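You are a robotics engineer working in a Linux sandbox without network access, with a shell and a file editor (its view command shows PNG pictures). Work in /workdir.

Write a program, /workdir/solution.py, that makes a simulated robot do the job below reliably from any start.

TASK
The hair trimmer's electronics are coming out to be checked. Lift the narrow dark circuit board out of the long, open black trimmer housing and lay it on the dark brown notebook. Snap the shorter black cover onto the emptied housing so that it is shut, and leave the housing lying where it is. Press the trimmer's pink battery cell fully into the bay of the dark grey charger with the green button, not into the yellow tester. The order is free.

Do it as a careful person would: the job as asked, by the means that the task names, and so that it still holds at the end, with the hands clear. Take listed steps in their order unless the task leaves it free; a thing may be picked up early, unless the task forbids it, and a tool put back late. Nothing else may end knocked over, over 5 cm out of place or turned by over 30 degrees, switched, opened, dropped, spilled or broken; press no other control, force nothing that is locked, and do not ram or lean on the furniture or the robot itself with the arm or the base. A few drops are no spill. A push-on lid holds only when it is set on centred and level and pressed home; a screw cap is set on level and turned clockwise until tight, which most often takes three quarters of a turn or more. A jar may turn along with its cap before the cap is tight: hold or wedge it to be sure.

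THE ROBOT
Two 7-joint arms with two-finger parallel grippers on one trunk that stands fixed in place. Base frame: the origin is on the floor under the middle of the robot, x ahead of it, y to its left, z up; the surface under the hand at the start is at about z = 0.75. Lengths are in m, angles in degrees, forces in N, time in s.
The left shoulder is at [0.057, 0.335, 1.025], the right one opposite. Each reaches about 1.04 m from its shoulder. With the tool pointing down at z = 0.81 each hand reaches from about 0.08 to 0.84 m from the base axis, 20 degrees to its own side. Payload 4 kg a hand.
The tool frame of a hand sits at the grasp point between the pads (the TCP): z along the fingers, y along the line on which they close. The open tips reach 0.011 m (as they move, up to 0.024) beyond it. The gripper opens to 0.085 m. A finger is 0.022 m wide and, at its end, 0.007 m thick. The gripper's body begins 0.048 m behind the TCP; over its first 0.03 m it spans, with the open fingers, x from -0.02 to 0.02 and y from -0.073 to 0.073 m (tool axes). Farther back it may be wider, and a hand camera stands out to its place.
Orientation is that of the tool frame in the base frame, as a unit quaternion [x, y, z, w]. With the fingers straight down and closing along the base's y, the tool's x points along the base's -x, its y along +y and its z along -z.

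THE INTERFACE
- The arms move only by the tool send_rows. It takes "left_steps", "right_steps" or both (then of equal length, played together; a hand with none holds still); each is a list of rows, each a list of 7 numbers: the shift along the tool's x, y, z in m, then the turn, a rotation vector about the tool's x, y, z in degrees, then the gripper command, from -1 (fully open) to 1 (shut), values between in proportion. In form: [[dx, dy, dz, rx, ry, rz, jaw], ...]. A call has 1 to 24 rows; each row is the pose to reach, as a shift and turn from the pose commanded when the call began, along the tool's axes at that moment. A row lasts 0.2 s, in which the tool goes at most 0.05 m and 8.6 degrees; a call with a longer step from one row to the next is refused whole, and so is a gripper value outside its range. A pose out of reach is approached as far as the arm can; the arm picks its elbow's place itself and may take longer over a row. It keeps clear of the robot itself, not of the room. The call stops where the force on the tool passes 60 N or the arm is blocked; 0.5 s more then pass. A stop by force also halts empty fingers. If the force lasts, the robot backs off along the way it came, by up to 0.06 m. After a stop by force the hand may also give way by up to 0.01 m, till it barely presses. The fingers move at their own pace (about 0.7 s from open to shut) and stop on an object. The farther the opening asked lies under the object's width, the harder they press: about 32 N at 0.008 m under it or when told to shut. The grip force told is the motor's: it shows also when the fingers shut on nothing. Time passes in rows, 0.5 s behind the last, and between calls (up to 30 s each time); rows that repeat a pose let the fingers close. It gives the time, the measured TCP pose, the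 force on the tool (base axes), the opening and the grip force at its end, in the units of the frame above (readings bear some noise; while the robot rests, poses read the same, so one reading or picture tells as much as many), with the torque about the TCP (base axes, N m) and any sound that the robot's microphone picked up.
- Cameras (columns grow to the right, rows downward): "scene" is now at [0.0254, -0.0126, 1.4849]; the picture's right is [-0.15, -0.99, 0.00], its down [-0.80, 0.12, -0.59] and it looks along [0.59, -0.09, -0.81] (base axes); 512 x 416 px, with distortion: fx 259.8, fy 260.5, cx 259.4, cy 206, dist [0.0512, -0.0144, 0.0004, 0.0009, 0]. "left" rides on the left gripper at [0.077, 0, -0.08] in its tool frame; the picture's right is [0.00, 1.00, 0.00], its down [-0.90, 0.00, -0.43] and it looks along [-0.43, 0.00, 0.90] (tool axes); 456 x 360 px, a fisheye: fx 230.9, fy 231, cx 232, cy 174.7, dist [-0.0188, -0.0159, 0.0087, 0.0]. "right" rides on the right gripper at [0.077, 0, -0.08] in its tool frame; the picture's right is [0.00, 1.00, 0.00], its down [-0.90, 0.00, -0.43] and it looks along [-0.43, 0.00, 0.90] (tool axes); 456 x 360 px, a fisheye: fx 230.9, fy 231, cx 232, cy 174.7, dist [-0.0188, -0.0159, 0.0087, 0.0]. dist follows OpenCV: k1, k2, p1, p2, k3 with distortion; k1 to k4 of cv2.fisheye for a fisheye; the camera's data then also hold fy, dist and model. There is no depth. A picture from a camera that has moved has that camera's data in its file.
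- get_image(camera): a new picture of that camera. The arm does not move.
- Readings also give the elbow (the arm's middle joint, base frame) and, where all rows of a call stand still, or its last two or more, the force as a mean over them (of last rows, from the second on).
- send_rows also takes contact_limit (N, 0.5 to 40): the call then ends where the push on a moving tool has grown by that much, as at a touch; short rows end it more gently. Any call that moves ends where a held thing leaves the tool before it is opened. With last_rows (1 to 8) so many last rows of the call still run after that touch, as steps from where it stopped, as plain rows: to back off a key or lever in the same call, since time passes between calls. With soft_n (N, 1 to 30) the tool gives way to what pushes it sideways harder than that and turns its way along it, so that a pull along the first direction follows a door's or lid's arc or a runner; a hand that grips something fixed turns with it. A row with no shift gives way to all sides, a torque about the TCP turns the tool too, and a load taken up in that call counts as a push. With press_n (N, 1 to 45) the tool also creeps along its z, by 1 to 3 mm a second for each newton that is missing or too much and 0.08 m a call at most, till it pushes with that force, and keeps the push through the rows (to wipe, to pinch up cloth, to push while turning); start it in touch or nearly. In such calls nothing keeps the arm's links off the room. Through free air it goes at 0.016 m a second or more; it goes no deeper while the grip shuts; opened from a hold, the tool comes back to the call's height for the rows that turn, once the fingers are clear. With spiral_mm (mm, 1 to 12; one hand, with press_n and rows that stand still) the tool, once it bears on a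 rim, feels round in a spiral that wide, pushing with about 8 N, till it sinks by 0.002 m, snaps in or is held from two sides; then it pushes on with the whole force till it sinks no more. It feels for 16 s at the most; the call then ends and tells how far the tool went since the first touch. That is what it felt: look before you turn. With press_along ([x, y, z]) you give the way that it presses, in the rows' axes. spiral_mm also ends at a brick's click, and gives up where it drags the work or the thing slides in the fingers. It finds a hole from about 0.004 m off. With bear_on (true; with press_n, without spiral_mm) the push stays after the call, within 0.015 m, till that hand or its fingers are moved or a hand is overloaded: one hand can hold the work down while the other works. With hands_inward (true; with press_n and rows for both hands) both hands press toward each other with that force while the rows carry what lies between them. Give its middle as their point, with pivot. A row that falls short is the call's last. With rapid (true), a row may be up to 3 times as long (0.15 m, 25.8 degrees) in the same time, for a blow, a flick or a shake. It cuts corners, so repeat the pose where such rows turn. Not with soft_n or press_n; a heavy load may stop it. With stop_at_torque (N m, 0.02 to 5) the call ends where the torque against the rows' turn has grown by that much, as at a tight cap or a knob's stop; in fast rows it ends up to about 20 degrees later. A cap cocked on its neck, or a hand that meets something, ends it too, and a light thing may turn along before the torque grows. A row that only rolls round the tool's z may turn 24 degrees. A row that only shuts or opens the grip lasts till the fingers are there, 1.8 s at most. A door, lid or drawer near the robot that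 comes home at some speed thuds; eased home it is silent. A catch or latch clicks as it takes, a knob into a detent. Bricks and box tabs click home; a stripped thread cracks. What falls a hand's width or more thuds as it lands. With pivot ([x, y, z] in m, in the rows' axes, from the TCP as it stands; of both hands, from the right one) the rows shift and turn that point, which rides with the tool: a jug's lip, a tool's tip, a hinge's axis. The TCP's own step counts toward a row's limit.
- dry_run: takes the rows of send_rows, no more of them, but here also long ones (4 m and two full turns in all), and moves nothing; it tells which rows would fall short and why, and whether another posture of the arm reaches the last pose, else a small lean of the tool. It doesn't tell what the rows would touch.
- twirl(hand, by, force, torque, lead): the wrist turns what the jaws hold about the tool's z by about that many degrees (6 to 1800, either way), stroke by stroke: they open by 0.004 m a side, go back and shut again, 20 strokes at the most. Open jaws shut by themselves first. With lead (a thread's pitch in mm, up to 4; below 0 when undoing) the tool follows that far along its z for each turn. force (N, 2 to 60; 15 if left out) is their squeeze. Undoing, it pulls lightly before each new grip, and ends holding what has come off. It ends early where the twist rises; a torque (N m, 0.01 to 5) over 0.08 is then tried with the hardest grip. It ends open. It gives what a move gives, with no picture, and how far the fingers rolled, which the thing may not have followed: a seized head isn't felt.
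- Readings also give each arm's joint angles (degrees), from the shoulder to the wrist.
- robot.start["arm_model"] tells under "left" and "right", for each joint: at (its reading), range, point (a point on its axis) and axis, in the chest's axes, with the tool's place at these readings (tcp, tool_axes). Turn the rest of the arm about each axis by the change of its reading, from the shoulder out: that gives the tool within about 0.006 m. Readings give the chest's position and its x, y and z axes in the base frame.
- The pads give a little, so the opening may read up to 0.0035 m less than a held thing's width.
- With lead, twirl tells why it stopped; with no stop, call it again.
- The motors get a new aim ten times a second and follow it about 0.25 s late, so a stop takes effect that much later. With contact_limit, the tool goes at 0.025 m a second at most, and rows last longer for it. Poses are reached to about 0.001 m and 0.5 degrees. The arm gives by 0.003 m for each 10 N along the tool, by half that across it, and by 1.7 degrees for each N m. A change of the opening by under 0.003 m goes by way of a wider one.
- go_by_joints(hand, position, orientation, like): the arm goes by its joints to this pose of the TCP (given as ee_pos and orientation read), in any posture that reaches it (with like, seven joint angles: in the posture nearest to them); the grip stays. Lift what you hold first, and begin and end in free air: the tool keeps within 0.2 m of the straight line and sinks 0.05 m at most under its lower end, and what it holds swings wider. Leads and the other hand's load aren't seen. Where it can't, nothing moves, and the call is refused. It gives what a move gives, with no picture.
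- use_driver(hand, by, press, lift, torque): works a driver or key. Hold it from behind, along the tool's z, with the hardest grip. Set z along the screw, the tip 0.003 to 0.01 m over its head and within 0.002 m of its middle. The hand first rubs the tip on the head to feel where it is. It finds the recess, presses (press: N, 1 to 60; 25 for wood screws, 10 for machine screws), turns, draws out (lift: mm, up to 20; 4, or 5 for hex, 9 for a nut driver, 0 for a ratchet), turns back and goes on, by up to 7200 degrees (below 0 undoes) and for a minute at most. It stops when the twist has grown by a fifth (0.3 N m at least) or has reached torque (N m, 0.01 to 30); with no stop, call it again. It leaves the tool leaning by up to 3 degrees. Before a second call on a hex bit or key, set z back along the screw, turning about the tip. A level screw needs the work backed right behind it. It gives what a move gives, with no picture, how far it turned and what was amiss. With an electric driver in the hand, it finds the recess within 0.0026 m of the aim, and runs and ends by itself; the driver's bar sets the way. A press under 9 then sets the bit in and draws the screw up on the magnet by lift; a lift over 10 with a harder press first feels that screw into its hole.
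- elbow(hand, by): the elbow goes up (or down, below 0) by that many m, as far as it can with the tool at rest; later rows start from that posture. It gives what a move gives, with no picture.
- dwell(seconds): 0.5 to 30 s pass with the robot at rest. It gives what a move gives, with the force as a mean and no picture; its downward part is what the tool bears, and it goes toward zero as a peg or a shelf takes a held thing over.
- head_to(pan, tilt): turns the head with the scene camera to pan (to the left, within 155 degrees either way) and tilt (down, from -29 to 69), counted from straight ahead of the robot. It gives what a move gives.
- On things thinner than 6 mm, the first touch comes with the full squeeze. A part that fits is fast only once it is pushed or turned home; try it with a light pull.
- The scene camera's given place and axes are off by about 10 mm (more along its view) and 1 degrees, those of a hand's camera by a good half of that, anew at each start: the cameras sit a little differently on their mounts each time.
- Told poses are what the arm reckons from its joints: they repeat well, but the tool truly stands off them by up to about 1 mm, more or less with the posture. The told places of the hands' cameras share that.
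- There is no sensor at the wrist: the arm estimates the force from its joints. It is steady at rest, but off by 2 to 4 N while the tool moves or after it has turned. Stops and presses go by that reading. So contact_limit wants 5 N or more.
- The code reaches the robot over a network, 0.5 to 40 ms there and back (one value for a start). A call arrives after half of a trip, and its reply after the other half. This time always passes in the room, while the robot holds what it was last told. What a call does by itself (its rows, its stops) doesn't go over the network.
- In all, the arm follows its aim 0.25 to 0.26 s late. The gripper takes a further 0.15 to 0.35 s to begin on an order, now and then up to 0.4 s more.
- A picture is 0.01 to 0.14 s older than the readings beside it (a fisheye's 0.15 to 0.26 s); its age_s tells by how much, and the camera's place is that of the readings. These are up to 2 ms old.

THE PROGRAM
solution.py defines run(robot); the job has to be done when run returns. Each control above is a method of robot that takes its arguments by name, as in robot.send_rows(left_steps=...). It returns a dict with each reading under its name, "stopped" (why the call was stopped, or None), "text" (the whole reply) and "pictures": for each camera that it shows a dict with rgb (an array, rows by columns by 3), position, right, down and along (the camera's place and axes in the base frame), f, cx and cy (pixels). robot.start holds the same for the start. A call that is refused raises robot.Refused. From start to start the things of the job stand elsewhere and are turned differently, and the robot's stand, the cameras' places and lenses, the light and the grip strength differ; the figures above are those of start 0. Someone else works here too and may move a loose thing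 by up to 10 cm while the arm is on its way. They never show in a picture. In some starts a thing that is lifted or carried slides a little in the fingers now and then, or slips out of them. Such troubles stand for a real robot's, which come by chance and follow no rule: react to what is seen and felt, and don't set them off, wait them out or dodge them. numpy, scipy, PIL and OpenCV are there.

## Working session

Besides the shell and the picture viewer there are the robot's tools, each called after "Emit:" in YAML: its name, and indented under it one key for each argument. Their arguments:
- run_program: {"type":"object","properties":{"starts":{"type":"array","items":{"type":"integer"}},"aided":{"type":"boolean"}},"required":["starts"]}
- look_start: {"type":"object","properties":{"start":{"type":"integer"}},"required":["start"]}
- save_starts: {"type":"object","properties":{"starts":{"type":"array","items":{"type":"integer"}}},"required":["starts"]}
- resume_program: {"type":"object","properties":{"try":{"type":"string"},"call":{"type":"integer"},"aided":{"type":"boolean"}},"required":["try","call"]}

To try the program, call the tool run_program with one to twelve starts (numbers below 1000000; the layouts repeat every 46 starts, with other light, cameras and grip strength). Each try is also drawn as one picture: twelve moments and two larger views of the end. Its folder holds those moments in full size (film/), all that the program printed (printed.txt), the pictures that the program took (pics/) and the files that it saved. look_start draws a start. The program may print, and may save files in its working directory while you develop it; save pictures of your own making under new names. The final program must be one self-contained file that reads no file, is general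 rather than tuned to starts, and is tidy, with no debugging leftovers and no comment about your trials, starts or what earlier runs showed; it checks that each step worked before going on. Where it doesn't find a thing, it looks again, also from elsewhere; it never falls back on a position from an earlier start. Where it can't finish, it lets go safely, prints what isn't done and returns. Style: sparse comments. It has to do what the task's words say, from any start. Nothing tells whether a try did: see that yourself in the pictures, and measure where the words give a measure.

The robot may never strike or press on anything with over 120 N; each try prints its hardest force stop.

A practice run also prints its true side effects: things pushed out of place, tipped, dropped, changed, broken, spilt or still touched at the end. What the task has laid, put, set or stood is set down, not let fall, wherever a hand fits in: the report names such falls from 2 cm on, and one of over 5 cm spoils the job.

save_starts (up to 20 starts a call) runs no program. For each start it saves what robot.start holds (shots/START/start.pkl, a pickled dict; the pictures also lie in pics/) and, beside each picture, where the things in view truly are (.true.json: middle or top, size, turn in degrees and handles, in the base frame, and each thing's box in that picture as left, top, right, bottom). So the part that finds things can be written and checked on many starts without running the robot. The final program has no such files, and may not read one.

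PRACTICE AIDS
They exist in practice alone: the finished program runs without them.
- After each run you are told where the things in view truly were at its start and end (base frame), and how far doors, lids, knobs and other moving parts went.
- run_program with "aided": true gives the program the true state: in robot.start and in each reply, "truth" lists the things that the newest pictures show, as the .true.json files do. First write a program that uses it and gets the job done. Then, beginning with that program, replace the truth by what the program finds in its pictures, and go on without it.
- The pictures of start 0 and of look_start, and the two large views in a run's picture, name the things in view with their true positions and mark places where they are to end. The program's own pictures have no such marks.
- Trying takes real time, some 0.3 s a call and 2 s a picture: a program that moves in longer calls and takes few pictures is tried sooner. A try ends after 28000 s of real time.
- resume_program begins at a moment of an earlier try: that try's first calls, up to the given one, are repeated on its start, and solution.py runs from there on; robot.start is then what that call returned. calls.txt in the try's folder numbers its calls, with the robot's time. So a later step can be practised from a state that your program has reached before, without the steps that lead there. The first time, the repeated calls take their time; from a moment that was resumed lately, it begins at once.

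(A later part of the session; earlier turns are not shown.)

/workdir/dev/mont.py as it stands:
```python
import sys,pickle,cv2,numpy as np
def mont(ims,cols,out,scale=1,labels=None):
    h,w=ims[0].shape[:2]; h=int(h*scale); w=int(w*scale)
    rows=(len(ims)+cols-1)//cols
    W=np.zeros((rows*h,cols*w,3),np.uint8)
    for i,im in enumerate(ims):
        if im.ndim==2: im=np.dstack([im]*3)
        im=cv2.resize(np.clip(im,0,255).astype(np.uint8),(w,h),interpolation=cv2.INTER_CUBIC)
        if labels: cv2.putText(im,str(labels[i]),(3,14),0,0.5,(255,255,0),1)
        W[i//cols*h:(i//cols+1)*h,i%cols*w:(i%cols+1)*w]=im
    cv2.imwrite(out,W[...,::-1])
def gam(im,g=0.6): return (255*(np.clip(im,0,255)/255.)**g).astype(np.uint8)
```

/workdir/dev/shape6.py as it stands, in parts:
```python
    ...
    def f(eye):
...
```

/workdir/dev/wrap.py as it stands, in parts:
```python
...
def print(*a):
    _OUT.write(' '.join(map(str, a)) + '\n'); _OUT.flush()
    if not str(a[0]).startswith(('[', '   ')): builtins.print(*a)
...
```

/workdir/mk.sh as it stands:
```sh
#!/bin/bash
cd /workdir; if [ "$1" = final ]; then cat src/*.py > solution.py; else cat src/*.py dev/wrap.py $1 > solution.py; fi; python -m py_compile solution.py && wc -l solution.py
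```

View /workdir/runs/032_start39/film.png

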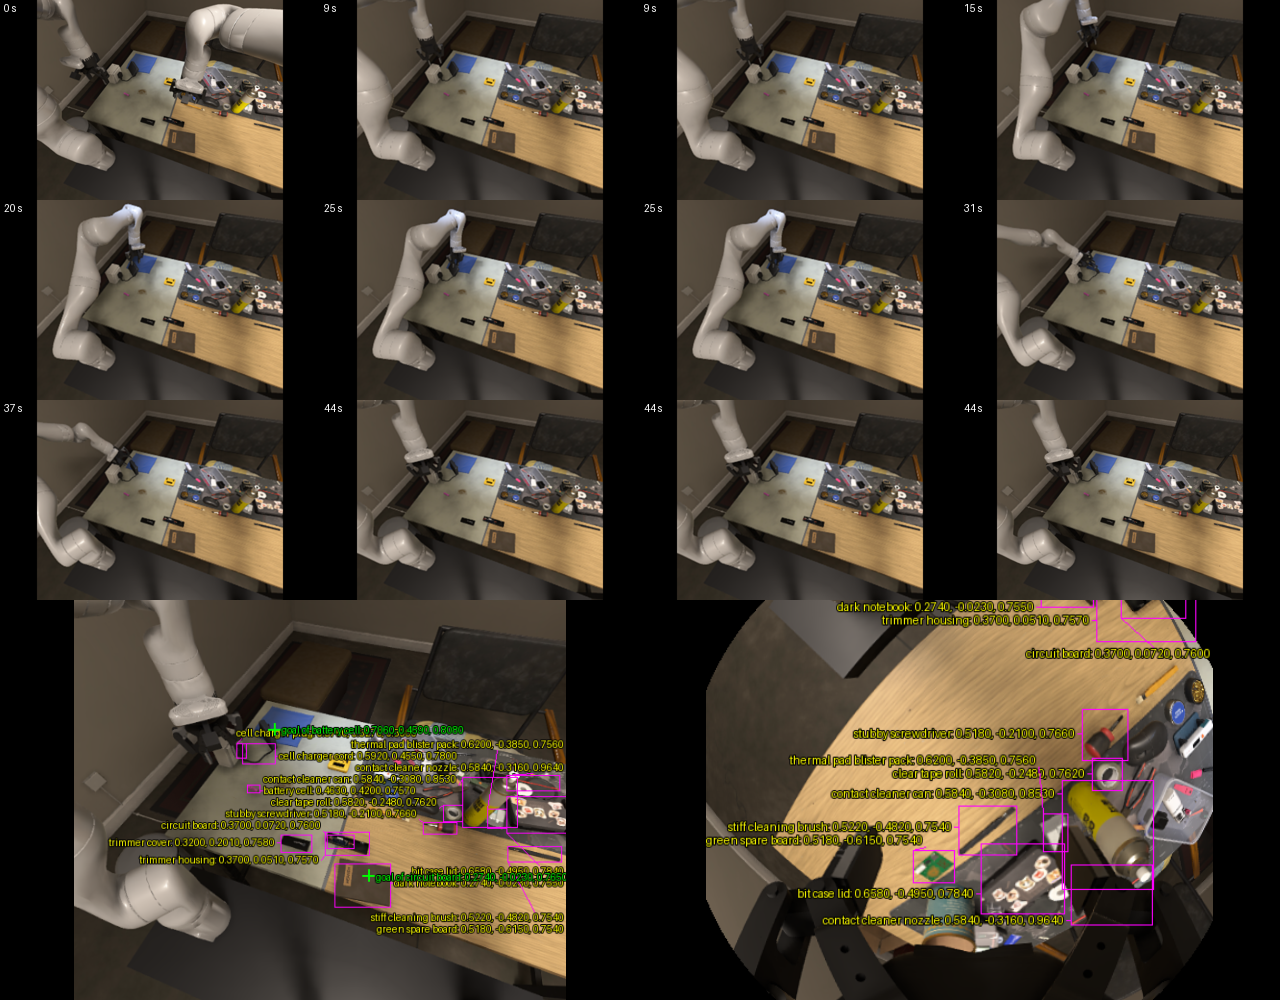

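```bash
cd /workdir && ls runs/032_start39/ runs/032_start39/pics; cat dev/x7.py | head -60; cd dev; python - <<'E'
from lib import *
import glob
fs=sorted(glob.glob('../runs/032_start39/pics/*_left.png'))
print(fs)
ims=[gam(cv2.imread(f)[...,::-1].astype(np.float32),0.7) for f in fs]
mont(ims,3,'a.png',1,[f[-12:] for f in fs])
E
```

```text
runs/032_start39/:
calls.txt
film
film.png
log.pkl
log.txt
pics
printed.txt
solution.py

runs/032_start39/pics:
011_left.json
011_left.png
016_left.json
016_left.png
020_left.json
020_left.png
023_left.json
023_left.png
027_left.json
027_left.png
030_left.json
030_left.png
033_left.json
033_left.png
037_left.json
037_left.png
040_left.json
040_left.png
def _run(robot):
    job = Job(robot); h = job.left; h.opening = 0.0
    ax = about(Z, -97.4)[:, 0]
    top = h.pose
    for d in OFFSETS:
        goal = top.shifted(-0.017 * Z - d * MM * ax)
        h.go(goal.shifted(0.017 * Z)); STATE.pop('trace', 0)
        free = h.force
        h.move(goal @ local(z=-14), 0.004, touching=True); tr = []
        for depth in np.arange(-13, 14, 1.0):
            h.move(goal @ local(z=depth), touching=True)
            e = goal.inverse()(h.pose.p) / MM; f = h.force - free
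            tr.append(f"{-e[2]:.1f}:{f[2]:.0f}({f@ax:.0f})")
            if f[2] > (LIMIT if e[2] < -3 else 12): break
        print('d', d, ' '.join(tr))
        h.go(goal.shifted(0.017 * Z), 0.005)
        if -e[2] < 3: break
    h.go(top.shifted(0.04 * Z + 0.04 * X))
['../runs/032_start39/pics/011_left.png', '../runs/032_start39/pics/016_left.png', '../runs/032_start39/pics/020_left.png', '../runs/032_start39/pics/023_left.png', '../runs/032_start39/pics/027_left.png', '../runs/032_start39/pics/030_left.png', '../runs/032_start39/pics/033_left.png', '../runs/032_start39/pics/037_left.png', '../runs/032_start39/pics/040_left.png']
```

View /workdir/dev/a.png

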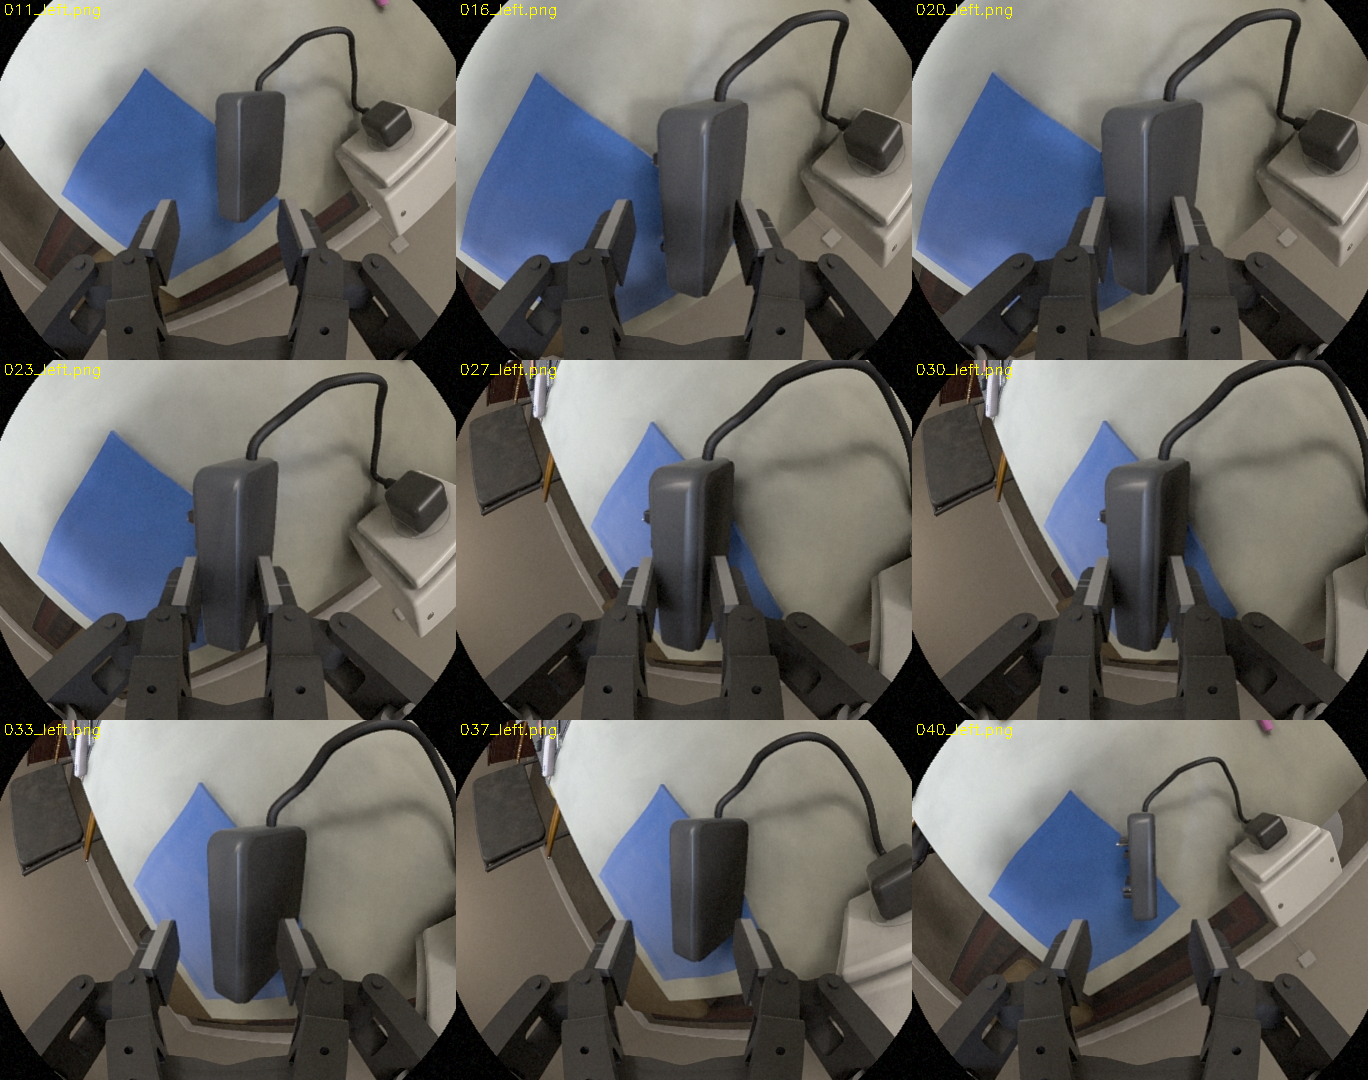

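```bash
cd /workdir && cat src/c_fit.py && ./mk.sh final && awk 'length>120' solution.py | wc -l && python -m pyflakes solution.py 2>&1 | head; grep -n "#" solution.py | grep -v "# ------"; grep -n "open(\|pickle\|truth\|import " solution.py
```

```text
# ---------------------------------------------------------------- fitting outlines to pictures

def trace(view, pose, model, reach):
    """Looks for each edge of the model within reach (pixels) of where the pose puts it."""
    eye = pose.inverse()(view.camera.p)
    steps = np.arange(-reach - 3, reach + 6.01, 0.5)
    found = [np.zeros((0, 10))]
    for number, edge in enumerate(model(eye) if callable(model) else model):
        at = view.project(pose(edge.points))
        keep = edge.visible(eye) & (view.sample(view.clear, at[None])[0] > 0.99)
        if not keep.any():
            continue
        points, at = edge.points[keep], at[keep]
        along = unit(view.project(pose(points + 1e-4 * edge.along[keep])) - at)
        normal = along[:, ::-1] * [1, -1]
        outward = view.project(pose(points + 1e-4 * edge.outward[keep])) - at
        normal *= np.sign(np.sum(normal * outward, axis=1))[:, None]
        probes = at[:, None] + steps[:, None] * normal[:, None]
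        profile = sum(view.sample(view.layers[edge.layer], probes + s * along[:, None]) for s in (-1, 0, 1)) / 3
        profile = cv2.GaussianBlur(profile, (7, 1), 1.0)
        fall = np.roll(profile, 1, 1) - np.roll(profile, -1, 1)
        peak = (fall >= np.roll(fall, 1, 1)) & (fall > np.roll(fall, -1, 1)) & (np.abs(steps) <= reach)
        score = fall * peak * np.exp(-0.5 * (steps / reach) ** 2)
        if edge.layer == "dark":
            score /= 20 - profile
        rows, best = np.arange(len(points)), np.clip(score.argmax(axis=1), 5, len(steps) - 12)
        a, b, c = (fall[rows, best + k] for k in (-1, 0, 1))
        offset = steps[best] + np.clip(0.25 * (a - c) / np.minimum(a - 2 * b + c, -1e-6), -0.5, 0.5)
        sharp = (b > 3) & (score.max(axis=1) > 0)
        # Edges on the ground blur into the shadow.
        weight = sharp * np.clip((b - 2) / 6, 0, 1) * (0.1 if edge.shown == "lower" else 1)
        leeway = sharp * (2.0 if edge.shown == "lower" else 0.9)
        if edge.layer == "dark":
            # A gleaming rim makes a double step, whose darker half lies inside the true outline.
            inner, near, far = (profile[rows, best + k] for k in (-5, 5, 11))
            weight *= 0.15 + 0.85 * np.exp(-((near - far) / (0.25 * np.abs(inner - near) + 3)) ** 2)
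        found.append(np.c_[points, at + offset[:, None] * normal, normal, weight, leeway, np.full(len(b), number)])
    return np.vstack(found)


class Fit:
    """Pose of a thing from one or more views.

    spread: how far the pose may leave the guess, in mm and degrees along and about the axes of frame.
    """

    def __init__(self, views, model, guess, spread, frame=None, reaches=(8, 5, 3, 2)):
        self.views, self.model, self.guess = views, model, guess
        self.frame = np.eye(3) if frame is None else frame
        self.spread = np.r_[np.array(spread[:3]) * MM, np.radians(spread[3:])] + 1e-7
        self.pose, self.swell = guess, 0.0
        self.shifts = np.zeros((len(views), 3))
        self.refine(reaches)

    def refine(self, reaches, calibrate=False):
        for reach in reaches:
            self.traces = [trace(view, self.pose.shifted(shift), self.model, reach)
                           for view, shift in zip(self.views, self.shifts)]
            self.solve([max(0.35, reach * k) for k in (0.5, 0.3, 0.2, 0.15)], calibrate)

    def solve(self, scales, calibrate=False):
        # Unknowns: the pose, the camera's mount, a swelling of all outlines, and a small shift of each view.
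        count, mount = len(self.views), self.views[0].mount
        loose = np.r_[[0.008] * 3, [0.02] * 3] if calibrate else np.full(6, 1e-8)
        spread = np.r_[self.spread, loose, 0.15, np.full(3 * count, 0.5 * MM if count > 1 else 1e-8)]
        for scale in scales:
            now = np.r_[(self.pose.p - self.guess.p) @ self.frame, turn_of(self.pose.R @ self.guess.R.T) @ self.frame,
                        mount.offset.p * calibrate, turn_of(mount.offset.R) * calibrate, self.swell,
                        self.shifts.ravel()]
            normal, gradient = np.eye(len(now)), now / spread
            self.misses = []
            for i, (view, found) in enumerate(zip(self.views, self.traces)):
                camera, arms = view.camera, found[:, :3] @ self.pose.R.T
                seen = camera.inverse()(arms + self.pose.p + self.shifts[i])
                at = view.pixels(seen)
                miss = np.sum((at - found[:, 3:5]) * found[:, 5:7], axis=1) + self.swell
                slope = np.stack([np.sum((view.pixels(seen + 1e-6 * axis) - at) * found[:, 5:7], axis=1) * 1e6
                                  for axis in np.eye(3)], axis=1)
                push = slope @ camera.R.T
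                rows = np.zeros((len(found), len(now)))
                rows[:, :13] = np.c_[push @ self.frame, np.cross(arms, push) @ self.frame, -slope @ mount.offset.R.T,
                                     np.cross(slope, seen) @ mount.offset.R.T, np.ones(len(found))]
                rows[:, 13 + 3 * i:16 + 3 * i] = push
                rows *= spread
                weight = found[:, 7] / (1 + (miss / scale) ** 2) ** 2 / scale ** 2
                normal += rows.T @ (rows * weight[:, None])
                gradient = gradient + rows.T @ (weight * miss)
                self.misses.append(miss)
            step = -np.linalg.solve(normal, gradient) * spread
            self.pose = Pose(self.pose.p + self.frame @ step[:3], turn(self.frame @ step[3:6]) @ self.pose.R)
            if calibrate:
                mount.offset = Pose(mount.offset.p + step[6:9], turn(step[9:12]) @ mount.offset.R)
            self.swell += step[12]
            self.shifts += step[13:].reshape(-1, 3)

    @property
    def matches(self):
        """For each view, how much of the edges in sight was found in its place."""
        shares = []
        for found, miss in zip(self.traces, self.misses):
            edge = found[:, 9].astype(int)
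            weight = np.bincount(edge)[edge] ** -0.5
            shares.append(np.sum(weight * (np.abs(miss) < found[:, 8])) / max(weight.sum(), 9))
        return np.array(shares)

    @property
    def match(self):
        return self.matches.mean()


1163 solution.py
0
python3.13: No module named pyflakes
188:        # A wall's upper edge stands against the ground when seen from behind, its lower edge from the front.
226:        # The sleeve ends at the outline, or at the metal where the end face is in sight.
234:    # Seen at a slant, a far rim is hidden by its bevel.
293:        # Edges on the ground blur into the shadow.
297:            # A gleaming rim makes a double step, whose darker half lies inside the true outline.
325:        # Unknowns: the pose, the camera's mount, a swelling of all outlines, and a small shift of each view.
562:            # In free air the readings tell where the arm really aims.
998:            # Face down it rests on its bay, which raises that side.
2:import contextlib
3:import itertools
5:import cv2
6:import numpy as np
7:from scipy.spatial.transform import Rotation
```

```bash
cd /workdir && mkdir -p keep/src_050 && cp src/*.py keep/src_050/ && md5sum solution.py
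```

```text
33033a2e6199c72fef056cb6311e7ad1  solution.py
```

Emit:
run_program:
  starts: [1018,1019,1020,1021,1022,1023,1024,1025,1026,1027,1028,1029]

```text
start 1018: the program ran to its end; ended at 606 s after 338 calls; force stops 0; side effects: none; picture: runs/050_start1018/film.png
truly, at the start (base frame, m): circuit board middle [0.42, 0.072, 0.76], turned 90.0 degrees; dark notebook middle [0.339, -0.198, 0.755], turned 107.0 degrees; trimmer housing middle [0.42, 0.051, 0.757], turned 90.0 degrees; battery cell middle [0.497, -0.01, 0.757], turned 7.0 degrees; cell charger bay top [0.675, 0.336, 0.774], turned -22.0 degrees; cell charger cord middle [0.604, 0.434, 0.758]; cell charger middle [0.669, 0.32, 0.768], turned -22.0 degrees; cell charger plug middle [0.625, 0.527, 0.806], turned 0.0 degrees; contact cleaner nozzle middle [0.634, -0.316, 0.964], slid to -0.0 (shut 0.0, open 0.003); trimmer cover middle [0.37, 0.201, 0.758], turned 90.0 degrees; circuit board spring contact middle [0.417, 0.053, 0.759], slid to -0.0006 (shut -0.001, open 0.002); flux brush middle [0.568, -0.053, 0.754], turned -92.0 degrees; trimmer power button middle [0.368, 0.172, 0.761], slid to -0.0 (shut 0.0, open 0.001); flux tin lid middle [0.634, -0.048, 0.768], turned 90.0 degrees; notebook cover middle [0.339, -0.198, 0.761], turned to -0.0 degrees (shut 0.0, open 178.0); flux tin middle [0.634, -0.048, 0.761], turned 90.0 degrees
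truly, at the end (base frame, m): circuit board middle [0.42, 0.072, 0.76], turned 90.0 degrees; dark notebook middle [0.339, -0.198, 0.755], turned 107.0 degrees; trimmer housing middle [0.42, 0.051, 0.757], turned 90.0 degrees; battery cell middle [0.676, 0.336, 0.78], turned -21.0 degrees; cell charger bay top [0.676, 0.337, 0.774], turned -21.0 degrees; contact cleaner nozzle middle [0.634, -0.316, 0.964], slid to -0.0 (shut 0.0, open 0.003); trimmer cover middle [0.37, 0.201, 0.758], turned 90.0 degrees; notebook cover middle [0.339, -0.198, 0.761], turned to -0.0 degrees (shut 0.0, open 178.0); contact cleaner can middle [0.634, -0.308, 0.853], turned 90.0 degrees; trimmer power button middle [0.368, 0.172, 0.761], slid to -0.0 (shut 0.0, open 0.001); stiff cleaning brush middle [0.572, -0.482, 0.754], turned 93.0 degrees; cell charger cord middle [0.604, 0.434, 0.758]; cell charger plug middle [0.625, 0.527, 0.806], turned 0.0 degrees; stubby screwdriver middle [0.568, -0.21, 0.766], turned 95.0 degrees; charger button middle [0.637, 0.321, 0.775], slid to -0.0 (shut 0.0, open 0.001); clear tape roll middle [0.632, -0.248, 0.762], turned 90.0 degrees
truly, parts that move: contact cleaner nozzle slides from 0 (shut) to 3 (open) mm: -0 at the start, -0 to -0 on the way, -0 at the end; circuit board spring contact slides from -1 (shut) to 2 (open) mm: -0.6 at the start, -0.6 to -0.6 on the way, -0.6 at the end; trimmer power button slides from 0 (shut) to 1 (open) mm: -0 at the start, -0 to -0 on the way, -0 at the end; notebook cover turns from 0 (shut) to 178 (open) degrees: -0 at the start, -0 to -0 on the way, -0 at the end; motor spring clip slides from -1 (shut) to 1 (open) mm: -0.6 at the start, -0.6 to -0.6 on the way, -0.6 at the end; charger button slides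 from 0 (shut) to 1 (open) mm: -0 at the start, -0 to -0 on the way, -0 at the end; soldering iron button slides from 0 (shut) to 1 (open) mm: -0 at the start, -0 to -0 on the way, -0 at the end; cell charger spring contact slides from -1 (shut) to 2 (open) mm: -0.6 at the start, -0.6 to -0.6 on the way, -0.6 at the end
Setback: the notebook is not to be seen.
Setback: the notebook is not to be seen.
Setback: the notebook is not to be seen.
Setback: the notebook is not to be seen.
Setback: the notebook is not to be seen.
Setback: the notebook is not to be seen.
Not done: the board is not on the notebook; the cover is not on the housing.

start 1019: the program ran to its end; ended at 458 s after 292 calls; force stops 0; side effects: none; picture: runs/050_start1019/film.png
truly, at the start (base frame, m): circuit board middle [0.37, -0.028, 0.76], turned 90.0 degrees; dark notebook middle [0.307, -0.333, 0.755], turned -94.0 degrees; trimmer housing middle [0.37, -0.049, 0.757], turned 90.0 degrees; battery cell middle [0.418, 0.055, 0.757], turned -162.0 degrees; cell charger bay top [0.599, 0.292, 0.776], turned 172.0 degrees; contact cleaner nozzle middle [0.584, -0.416, 0.964], slid to -0.0 (shut 0.0, open 0.003); flux tin lid middle [0.584, -0.148, 0.768], turned 90.0 degrees; computer mouse middle [0.585, -0.25, 0.772], turned 174.0 degrees; flux brush middle [0.518, -0.153, 0.754], turned -92.0 degrees; flux tin middle [0.584, -0.148, 0.761], turned 90.0 degrees; cordless soldering iron middle [0.654, -0.1, 0.784], turned 90.0 degrees; stubby screwdriver middle [0.518, -0.31, 0.766], turned 95.0 degrees; contact cleaner can middle [0.584, -0.408, 0.853], turned 90.0 degrees; brass wool pot middle [0.584, -0.068, 0.766], turned 90.0 degrees; soldering iron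 stand middle [0.654, -0.128, 0.77], turned 90.0 degrees; clear tape roll middle [0.582, -0.348, 0.762], turned 90.0 degrees
truly, at the end (base frame, m): circuit board middle [0.307, -0.337, 0.77], turned 55.0 degrees; dark notebook middle [0.307, -0.333, 0.755], turned -94.0 degrees; trimmer housing middle [0.371, -0.049, 0.757], turned 93.0 degrees; battery cell middle [0.601, 0.293, 0.784], turned 169.0 degrees; cell charger bay top [0.601, 0.293, 0.777], turned 168.0 degrees; contact cleaner nozzle middle [0.584, -0.416, 0.964], slid to -0.0 (shut 0.0, open 0.003); notebook cover middle [0.307, -0.333, 0.761], turned to -0.0 degrees (shut 0.0, open 178.0); contact cleaner can middle [0.584, -0.408, 0.853], turned 90.0 degrees; cell charger plug middle [0.575, 0.427, 0.806], turned 0.0 degrees; stubby screwdriver middle [0.518, -0.31, 0.766], turned 95.0 degrees; clear tape roll middle [0.582, -0.348, 0.762], turned 90.0 degrees; cell charger middle [0.605, 0.31, 0.774], turned 168.0 degrees; computer mouse middle [0.585, -0.25, 0.772], turned 174.0 degrees; cell charger cord middle [0.617, 0.351, 0.759]; stiff cleaning brush middle [0.522, -0.582, 0.754], turned 93.0 degrees; flux brush middle [0.518, -0.153, 0.754], turned -92.0 degrees
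truly, parts that move: contact cleaner nozzle slides from 0 (shut) to 3 (open) mm: -0 at the start, -0 to -0 on the way, -0 at the end; notebook cover turns from 0 (shut) to 178 (open) degrees: -0 at the start, -0 to -0 on the way, -0 at the end; trimmer power button slides from 0 (shut) to 1 (open) mm: -0 at the start, -0 to -0 on the way, -0 at the end; charger button slides from 0 (shut) to 1 (open) mm: -0 at the start, -0 to -0 on the way, -0 at the end; motor spring clip slides from -1 (shut) to 1 (open) mm: -0.6 at the start, -0.6 to -0.6 on the way, -0.6 at the end; circuit board spring contact slides from -1 (shut) to 2 (open) mm: -0.6 at the start, -0.6 to -0.6 on the way, -0.6 at the end; soldering iron button slides from 0 (shut) to 1 (open) mm: -0 at the start, -0 to -0 on the way, -0 at the end; cell tester spring contact slides from -1 (shut) to 2 (open) mm: -0.6 at the start, -0.6 to -0.6 on the way, -0.6 at the end
All three steps are done.

start 1020: the program ran to its end; ended at 458 s after 292 calls; force stops 0; side effects: none; picture: runs/050_start1020/film.png
truly, at the start (base frame, m): circuit board middle [0.37, 0.072, 0.76], turned 90.0 degrees; dark notebook middle [0.283, -0.276, 0.755], turned 179.0 degrees; trimmer housing middle [0.37, 0.051, 0.757], turned 90.0 degrees; battery cell middle [0.446, 0.128, 0.757], turned -121.0 degrees; cell charger bay top [0.589, 0.387, 0.774], turned 12.0 degrees; flux brush middle [0.518, -0.053, 0.754], turned -92.0 degrees; cell charger middle [0.592, 0.37, 0.768], turned 12.0 degrees; flux tin lid middle [0.584, -0.048, 0.768], turned 90.0 degrees; cell charger plug middle [0.575, 0.527, 0.806], turned 0.0 degrees; cell charger cord middle [0.533, 0.439, 0.757]; flux tin middle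 [0.584, -0.048, 0.761], turned 90.0 degrees; circuit board spring contact middle [0.367, 0.053, 0.759], slid to -0.0006 (shut -0.001, open 0.002); brass wool pot middle [0.584, 0.032, 0.766], turned 90.0 degrees; computer mouse middle [0.585, -0.15, 0.772], turned 174.0 degrees; contact cleaner nozzle middle [0.584, -0.316, 0.964], slid to -0.0 (shut 0.0, open 0.003); cordless soldering iron middle [0.654, 0.0, 0.784], turned 90.0 degrees
truly, at the end (base frame, m): circuit board middle [0.283, -0.279, 0.77], turned 70.0 degrees; dark notebook middle [0.283, -0.276, 0.755], turned 179.0 degrees; trimmer housing middle [0.371, 0.052, 0.757], turned 91.0 degrees; battery cell middle [0.589, 0.387, 0.781], turned 11.0 degrees; cell charger bay top [0.589, 0.387, 0.774], turned 12.0 degrees; contact cleaner nozzle middle [0.584, -0.316, 0.964], slid to -0.0 (shut 0.0, open 0.003); contact cleaner can middle [0.584, -0.308, 0.853], turned 90.0 degrees; notebook cover middle [0.283, -0.276, 0.761], turned to -0.0 degrees (shut 0.0, open 178.0); charger button middle [0.565, 0.352, 0.775], slid to -0.0 (shut 0.0, open 0.001); cell charger cord middle [0.533, 0.439, 0.757]; stiff cleaning brush middle [0.522, -0.482, 0.754], turned 93.0 degrees; cell charger plug middle [0.575, 0.527, 0.806], turned 0.0 degrees; stubby screwdriver middle [0.518, -0.21, 0.766], turned 95.0 degrees; cell charger middle [0.592, 0.37, 0.768], turned 12.0 degrees; clear tape roll middle [0.582, -0.248, 0.762], turned 90.0 degrees; thermal pad blister pack middle [0.62, -0.385, 0.756], turned 78.0 degrees
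truly, parts that move: circuit board spring contact slides from -1 (shut) to 2 (open) mm: -0.6 at the start, -0.6 to -0.6 on the way, -0.6 at the end; contact cleaner nozzle slides from 0 (shut) to 3 (open) mm: -0 at the start, -0 to -0 on the way, -0 at the end; notebook cover turns from 0 (shut) to 178 (open) degrees: -0 at the start, -0 to -0 on the way, -0 at the end; trimmer power button slides from 0 (shut) to 1 (open) mm: -0 at the start, -0 to -0 on the way, -0 at the end; motor spring clip slides from -1 (shut) to 1 (open) mm: -0.6 at the start, -0.6 to -0.6 on the way, -0.6 at the end; soldering iron button slides from 0 (shut) to 1 (open) mm: -0 at the start, -0 to -0 on the way, -0 at the end; charger button slides from 0 (shut) to 1 (open) mm: -0 at the start, -0 to -0 on the way, -0 at the end; cell tester spring contact slides from -1 (shut) to 2 (open) mm: -0.6 at the start, -0.6 to -0.6 on the way, -0.6 at the end
All three steps are done.

start 1021: the program ran to its end; ended at 493 s after 328 calls; force stops 0; side effects: none; picture: runs/050_start1021/film.png
truly, at the start (base frame, m): circuit board middle [0.47, 0.022, 0.76], turned 90.0 degrees; dark notebook middle [0.409, -0.304, 0.755], turned -136.0 degrees; trimmer housing middle [0.47, 0.001, 0.757], turned 90.0 degrees; battery cell middle [0.485, 0.113, 0.757], turned -115.0 degrees; cell charger bay top [0.682, 0.295, 0.774], turned -21.0 degrees; flux brush middle [0.618, -0.103, 0.754], turned -92.0 degrees; flux tin lid middle [0.684, -0.098, 0.768], turned 90.0 degrees; contact cleaner nozzle middle [0.684, -0.366, 0.964], slid to -0.0 (shut 0.0, open 0.003); flux tin middle [0.684, -0.098, 0.761], turned 90.0 degrees; computer mouse middle [0.685, -0.2, 0.772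], turned 174.0 degrees; stubby screwdriver middle [0.618, -0.26, 0.766], turned 95.0 degrees; brass wool pot middle [0.684, -0.018, 0.766], turned 90.0 degrees; trimmer cover middle [0.42, 0.151, 0.758], turned 90.0 degrees; cordless soldering iron middle [0.754, -0.05, 0.784], turned 90.0 degrees; contact cleaner can middle [0.684, -0.358, 0.853], turned 90.0 degrees; notebook cover middle [0.409, -0.304, 0.761], turned to -0.0 degrees (shut 0.0, open 178.0)
truly, at the end (base frame, m): circuit board middle [0.41, -0.307, 0.77], turned 60.0 degrees; dark notebook middle [0.409, -0.304, 0.755], turned -136.0 degrees; trimmer housing middle [0.472, 0.0, 0.757], turned 91.0 degrees; battery cell middle [0.683, 0.295, 0.781], turned -22.0 degrees; cell charger bay top [0.683, 0.295, 0.774], turned -22.0 degrees; notebook cover middle [0.409, -0.304, 0.761], turned to -0.0 degrees (shut 0.0, open 178.0); contact cleaner nozzle middle [0.684, -0.366, 0.964], slid to -0.0 (shut 0.0, open 0.003); contact cleaner can middle [0.684, -0.358, 0.853], turned 90.0 degrees; cell charger cord middle [0.635, 0.391, 0.758]; stubby screwdriver middle [0.618, -0.26, 0.766], turned 95.0 degrees; cell charger plug middle [0.675, 0.477, 0.806], turned 0.0 degrees; stiff cleaning brush middle [0.622, -0.532, 0.754], turned 93.0 degrees; cell charger middle [0.677, 0.279, 0.768], turned -22.0 degrees; clear tape roll middle [0.682, -0.298, 0.762], turned 90.0 degrees
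truly, parts that move: contact cleaner nozzle slides from 0 (shut) to 3 (open) mm: -0 at the start, -0 to -0 on the way, -0 at the end; notebook cover turns from 0 (shut) to 178 (open) degrees: -0 at the start, -0 to -0 on the way, -0 at the end; trimmer power button slides from 0 (shut) to 1 (open) mm: -0 at the start, -0 to -0 on the way, -0 at the end; motor spring clip slides from -1 (shut) to 1 (open) mm: -0.6 at the start, -0.6 to -0.6 on the way, -0.6 at the end; circuit board spring contact slides from -1 (shut) to 2 (open) mm: -0.6 at the start, -0.6 to -0.6 on the way, -0.6 at the end; charger button slides from 0 (shut) to 1 (open) mm: -0 at the start, -0 to -0 on the way, -0 at the end; soldering iron button slides from 0 (shut) to 1 (open) mm: -0 at the start, -0 to -0 on the way, -0 at the end; cell tester spring contact slides from -1 (shut) to 2 (open) mm: -0.6 at the start, -0.6 to -0.6 on the way, -0.6 at the end
All three steps are done.

start 1022: the program ran to its end; ended at 487 s after 326 calls; force stops 0; side effects: none; picture: runs/050_start1022/film.png
truly, at the start (base frame, m): circuit board middle [0.42, 0.072, 0.76], turned 90.0 degrees; dark notebook middle [0.418, -0.268, 0.755], turned 84.0 degrees; trimmer housing middle [0.42, 0.051, 0.757], turned 90.0 degrees; battery cell middle [0.505, 0.352, 0.757], turned 40.0 degrees; cell charger bay top [0.649, 0.392, 0.776], turned 171.0 degrees; trimmer cover middle [0.37, 0.201, 0.758], turned 90.0 degrees; trimmer power button middle [0.369, 0.172, 0.761], slid to -0.0 (shut 0.0, open 0.001); cell charger middle [0.652, 0.409, 0.771], turned 171.0 degrees; cell charger plug middle [0.625, 0.527, 0.806], turned 0.0 degrees; flux brush middle [0.568, -0.053, 0.754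], turned -92.0 degrees; cell charger cord middle [0.666, 0.449, 0.759]; notebook cover middle [0.418, -0.268, 0.761], turned to -0.0 degrees (shut 0.0, open 178.0); contact cleaner nozzle middle [0.634, -0.316, 0.964], slid to -0.0 (shut 0.0, open 0.003); cell tester middle [0.725, 0.165, 0.764], turned -90.0 degrees; flux tin lid middle [0.634, -0.048, 0.768], turned 90.0 degrees; brass wool pot middle [0.634, 0.032, 0.766], turned 90.0 degrees
truly, at the end (base frame, m): circuit board middle [0.418, -0.272, 0.77], turned 64.0 degrees; dark notebook middle [0.418, -0.267, 0.755], turned 84.0 degrees; trimmer housing middle [0.421, 0.05, 0.757], turned 91.0 degrees; battery cell middle [0.65, 0.389, 0.784], turned 170.0 degrees; cell charger bay top [0.651, 0.389, 0.777], turned 170.0 degrees; contact cleaner nozzle middle [0.634, -0.316, 0.964], slid to -0.0 (shut 0.0, open 0.003); notebook cover middle [0.418, -0.267, 0.761], turned to -0.0 degrees (shut 0.0, open 178.0); contact cleaner can middle [0.634, -0.308, 0.853], turned 90.0 degrees; stiff cleaning brush middle [0.572, -0.482, 0.754], turned 93.0 degrees; cell charger plug middle [0.625, 0.527, 0.806], turned 0.0 degrees; stubby screwdriver middle [0.568, -0.21, 0.766], turned 95.0 degrees; cell charger middle [0.654, 0.406, 0.774], turned 170.0 degrees; clear tape roll middle [0.632, -0.248, 0.762], turned 90.0 degrees; trimmer cover middle [0.421, 0.072, 0.768], turned 91.0 degrees; cell charger cord middle [0.666, 0.45, 0.759]; thermal pad blister pack middle [0.67, -0.385, 0.756], turned 78.0 degrees
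truly, parts that move: trimmer power button slides from 0 (shut) to 1 (open) mm: -0 at the start, -0 to -0 on the way, -0 at the end; notebook cover turns from 0 (shut) to 178 (open) degrees: -0 at the start, -0 to -0 on the way, -0 at the end; contact cleaner nozzle slides from 0 (shut) to 3 (open) mm: -0 at the start, -0 to -0 on the way, -0 at the end; motor spring clip slides from -1 (shut) to 1 (open) mm: -0.6 at the start, -0.6 to -0.6 on the way, -0.6 at the end; circuit board spring contact slides from -1 (shut) to 2 (open) mm: -0.6 at the start, -0.6 to -0.6 on the way, -0.6 at the end; charger button slides from 0 (shut) to 1 (open) mm: -0 at the start, -0 to -0 on the way, -0 at the end; cell charger spring contact slides from -1 (shut) to 2 (open) mm: -0.6 at the start, -0.6 to 0.3 on the way, -0.1 at the end; cell tester spring contact slides from -1 (shut) to 2 (open) mm: -0.6 at the start, -0.6 to -0.6 on the way, -0.6 at the end
All three steps are done.

start 1023: the program ran to its end; ended at 978 s after 609 calls; force stops 0; side effects: none; picture: runs/050_start1023/film.png
truly, at the start (base frame, m): circuit board middle [0.37, -0.028, 0.76], turned 90.0 degrees; dark notebook middle [0.289, -0.438, 0.755], turned -131.0 degrees; trimmer housing middle [0.37, -0.049, 0.757], turned 90.0 degrees; battery cell middle [0.258, 0.137, 0.757], turned -170.0 degrees; cell charger bay top [0.658, 0.261, 0.764], turned -7.0 degrees; contact cleaner nozzle middle [0.584, -0.416, 0.964], slid to -0.0 (shut 0.0, open 0.003); contact cleaner can middle [0.584, -0.408, 0.853], turned 90.0 degrees; computer mouse middle [0.585, -0.25, 0.772], turned 174.0 degrees; stubby screwdriver middle [0.518, -0.31, 0.766], turned 95.0 degrees; flux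 tin lid middle [0.584, -0.148, 0.768], turned 90.0 degrees; flux brush middle [0.518, -0.153, 0.754], turned -92.0 degrees; flux tin middle [0.584, -0.148, 0.761], turned 90.0 degrees; clear tape roll middle [0.582, -0.348, 0.762], turned 90.0 degrees; cordless soldering iron middle [0.654, -0.1, 0.784], turned 90.0 degrees; brass wool pot middle [0.584, -0.068, 0.766], turned 90.0 degrees; soldering iron stand middle [0.654, -0.128, 0.77], turned 90.0 degrees
truly, at the end (base frame, m): circuit board middle [0.287, -0.441, 0.77], turned 31.0 degrees; dark notebook middle [0.289, -0.438, 0.755], turned -131.0 degrees; trimmer housing middle [0.37, -0.049, 0.757], turned 91.0 degrees; cell charger bay top [0.661, 0.26, 0.764], turned 2.0 degrees; contact cleaner nozzle middle [0.584, -0.416, 0.964], slid to -0.0 (shut 0.0, open 0.003); contact cleaner can middle [0.584, -0.408, 0.853], turned 90.0 degrees; notebook cover middle [0.289, -0.438, 0.761], turned to -0.0 degrees (shut 0.0, open 178.0); cell charger plug middle [0.575, 0.427, 0.806], turned 0.0 degrees; stubby screwdriver middle [0.518, -0.31, 0.766], turned 95.0 degrees; cell charger cord middle [0.562, 0.344, 0.768]; clear tape roll middle [0.582, -0.348, 0.762], turned 90.0 degrees; computer mouse middle [0.585, -0.25, 0.772], turned 174.0 degrees; stiff cleaning brush middle [0.522, -0.582, 0.754], turned 93.0 degrees; flux brush middle [0.518, -0.153, 0.754], turned -92.0 degrees; thermal pad blister pack middle [0.62, -0.485, 0.756], turned 78.0 degrees; motor spring clip middle [0.384, -0.094, 0.758], slid to -0.0006 (shut -0.001, open 0.001)
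truly, parts that move: contact cleaner nozzle slides from 0 (shut) to 3 (open) mm: -0 at the start, -0 to -0 on the way, -0 at the end; notebook cover turns from 0 (shut) to 178 (open) degrees: -0 at the start, -0 to -0 on the way, -0 at the end; trimmer power button slides from 0 (shut) to 1 (open) mm: -0 at the start, -0 to -0 on the way, -0 at the end; motor spring clip slides from -1 (shut) to 1 (open) mm: -0.6 at the start, -0.6 to -0.6 on the way, -0.6 at the end; circuit board spring contact slides from -1 (shut) to 2 (open) mm: -0.6 at the start, -0.6 to -0.6 on the way, -0.6 at the end; cell tester spring contact slides from -1 (shut) to 2 (open) mm: -0.6 at the start, -0.6 to -0.6 on the way, -0.6 at the end; soldering iron button slides from 0 (shut) to 1 (open) mm: -0 at the start, -0 to -0 on the way, -0 at the end
Setback: the overturned charger slipped out of the fingers.
Setback: the overturned charger has been moved.
Setback: the overturned charger has been moved.
Setback: the overturned charger slipped out of the fingers.
All three steps are done.

start 1024: the program ran to its end; ended at 457 s after 292 calls; force stops 0; side effects: none; picture: runs/050_start1024/film.png
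truly, at the start (base frame, m): circuit board middle [0.37, 0.022, 0.76], turned 90.0 degrees; dark notebook middle [0.326, -0.296, 0.755], turned 133.0 degrees; trimmer housing middle [0.37, 0.001, 0.757], turned 90.0 degrees; battery cell middle [0.241, 0.12, 0.757], turned 64.0 degrees; cell charger bay top [0.594, 0.351, 0.775], turned 133.0 degrees; contact cleaner nozzle middle [0.584, -0.366, 0.964], slid to -0.0 (shut 0.0, open 0.003); computer mouse middle [0.585, -0.2, 0.772], turned 174.0 degrees; flux tin lid middle [0.584, -0.098, 0.768], turned 90.0 degrees; contact cleaner can middle [0.584, -0.358, 0.853], turned 90.0 degrees; flux brush middle [0.518, -0.103, 0.754], turned -92.0 degrees; flux tin middle [0.584, -0.098, 0.761], turned 90.0 degrees; stubby screwdriver middle [0.518, -0.26, 0.766], turned 95.0 degrees; cordless soldering iron middle [0.654, -0.05, 0.784], turned 90.0 degrees; brass wool pot middle [0.584, -0.018, 0.766], turned 90.0 degrees; clear tape roll middle [0.582, -0.298, 0.762], turned 90.0 degrees; soldering iron stand middle [0.654, -0.078, 0.77], turned 90.0 degrees
truly, at the end (base frame, m): circuit board middle [0.325, -0.299, 0.77], turned 63.0 degrees; dark notebook middle [0.326, -0.295, 0.755], turned 133.0 degrees; trimmer housing middle [0.37, 0.001, 0.757], turned 90.0 degrees; battery cell middle [0.598, 0.343, 0.782], turned 122.0 degrees; cell charger bay top [0.598, 0.343, 0.775], turned 122.0 degrees; contact cleaner nozzle middle [0.584, -0.366, 0.964], slid to -0.0 (shut 0.0, open 0.003); contact cleaner can middle [0.584, -0.358, 0.853], turned 90.0 degrees; notebook cover middle [0.326, -0.295, 0.761], turned to -0.0 degrees (shut 0.0, open 178.0); cell charger plug middle [0.575, 0.477, 0.806], turned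 0.0 degrees; stubby screwdriver middle [0.518, -0.26, 0.766], turned 95.0 degrees; cell charger cord middle [0.583, 0.388, 0.757]; stiff cleaning brush middle [0.522, -0.532, 0.754], turned 93.0 degrees; clear tape roll middle [0.582, -0.298, 0.762], turned 90.0 degrees; cell charger middle [0.612, 0.352, 0.769], turned 122.0 degrees; thermal pad blister pack middle [0.62, -0.435, 0.756], turned 78.0 degrees; computer mouse middle [0.585, -0.2, 0.772], turned 174.0 degrees
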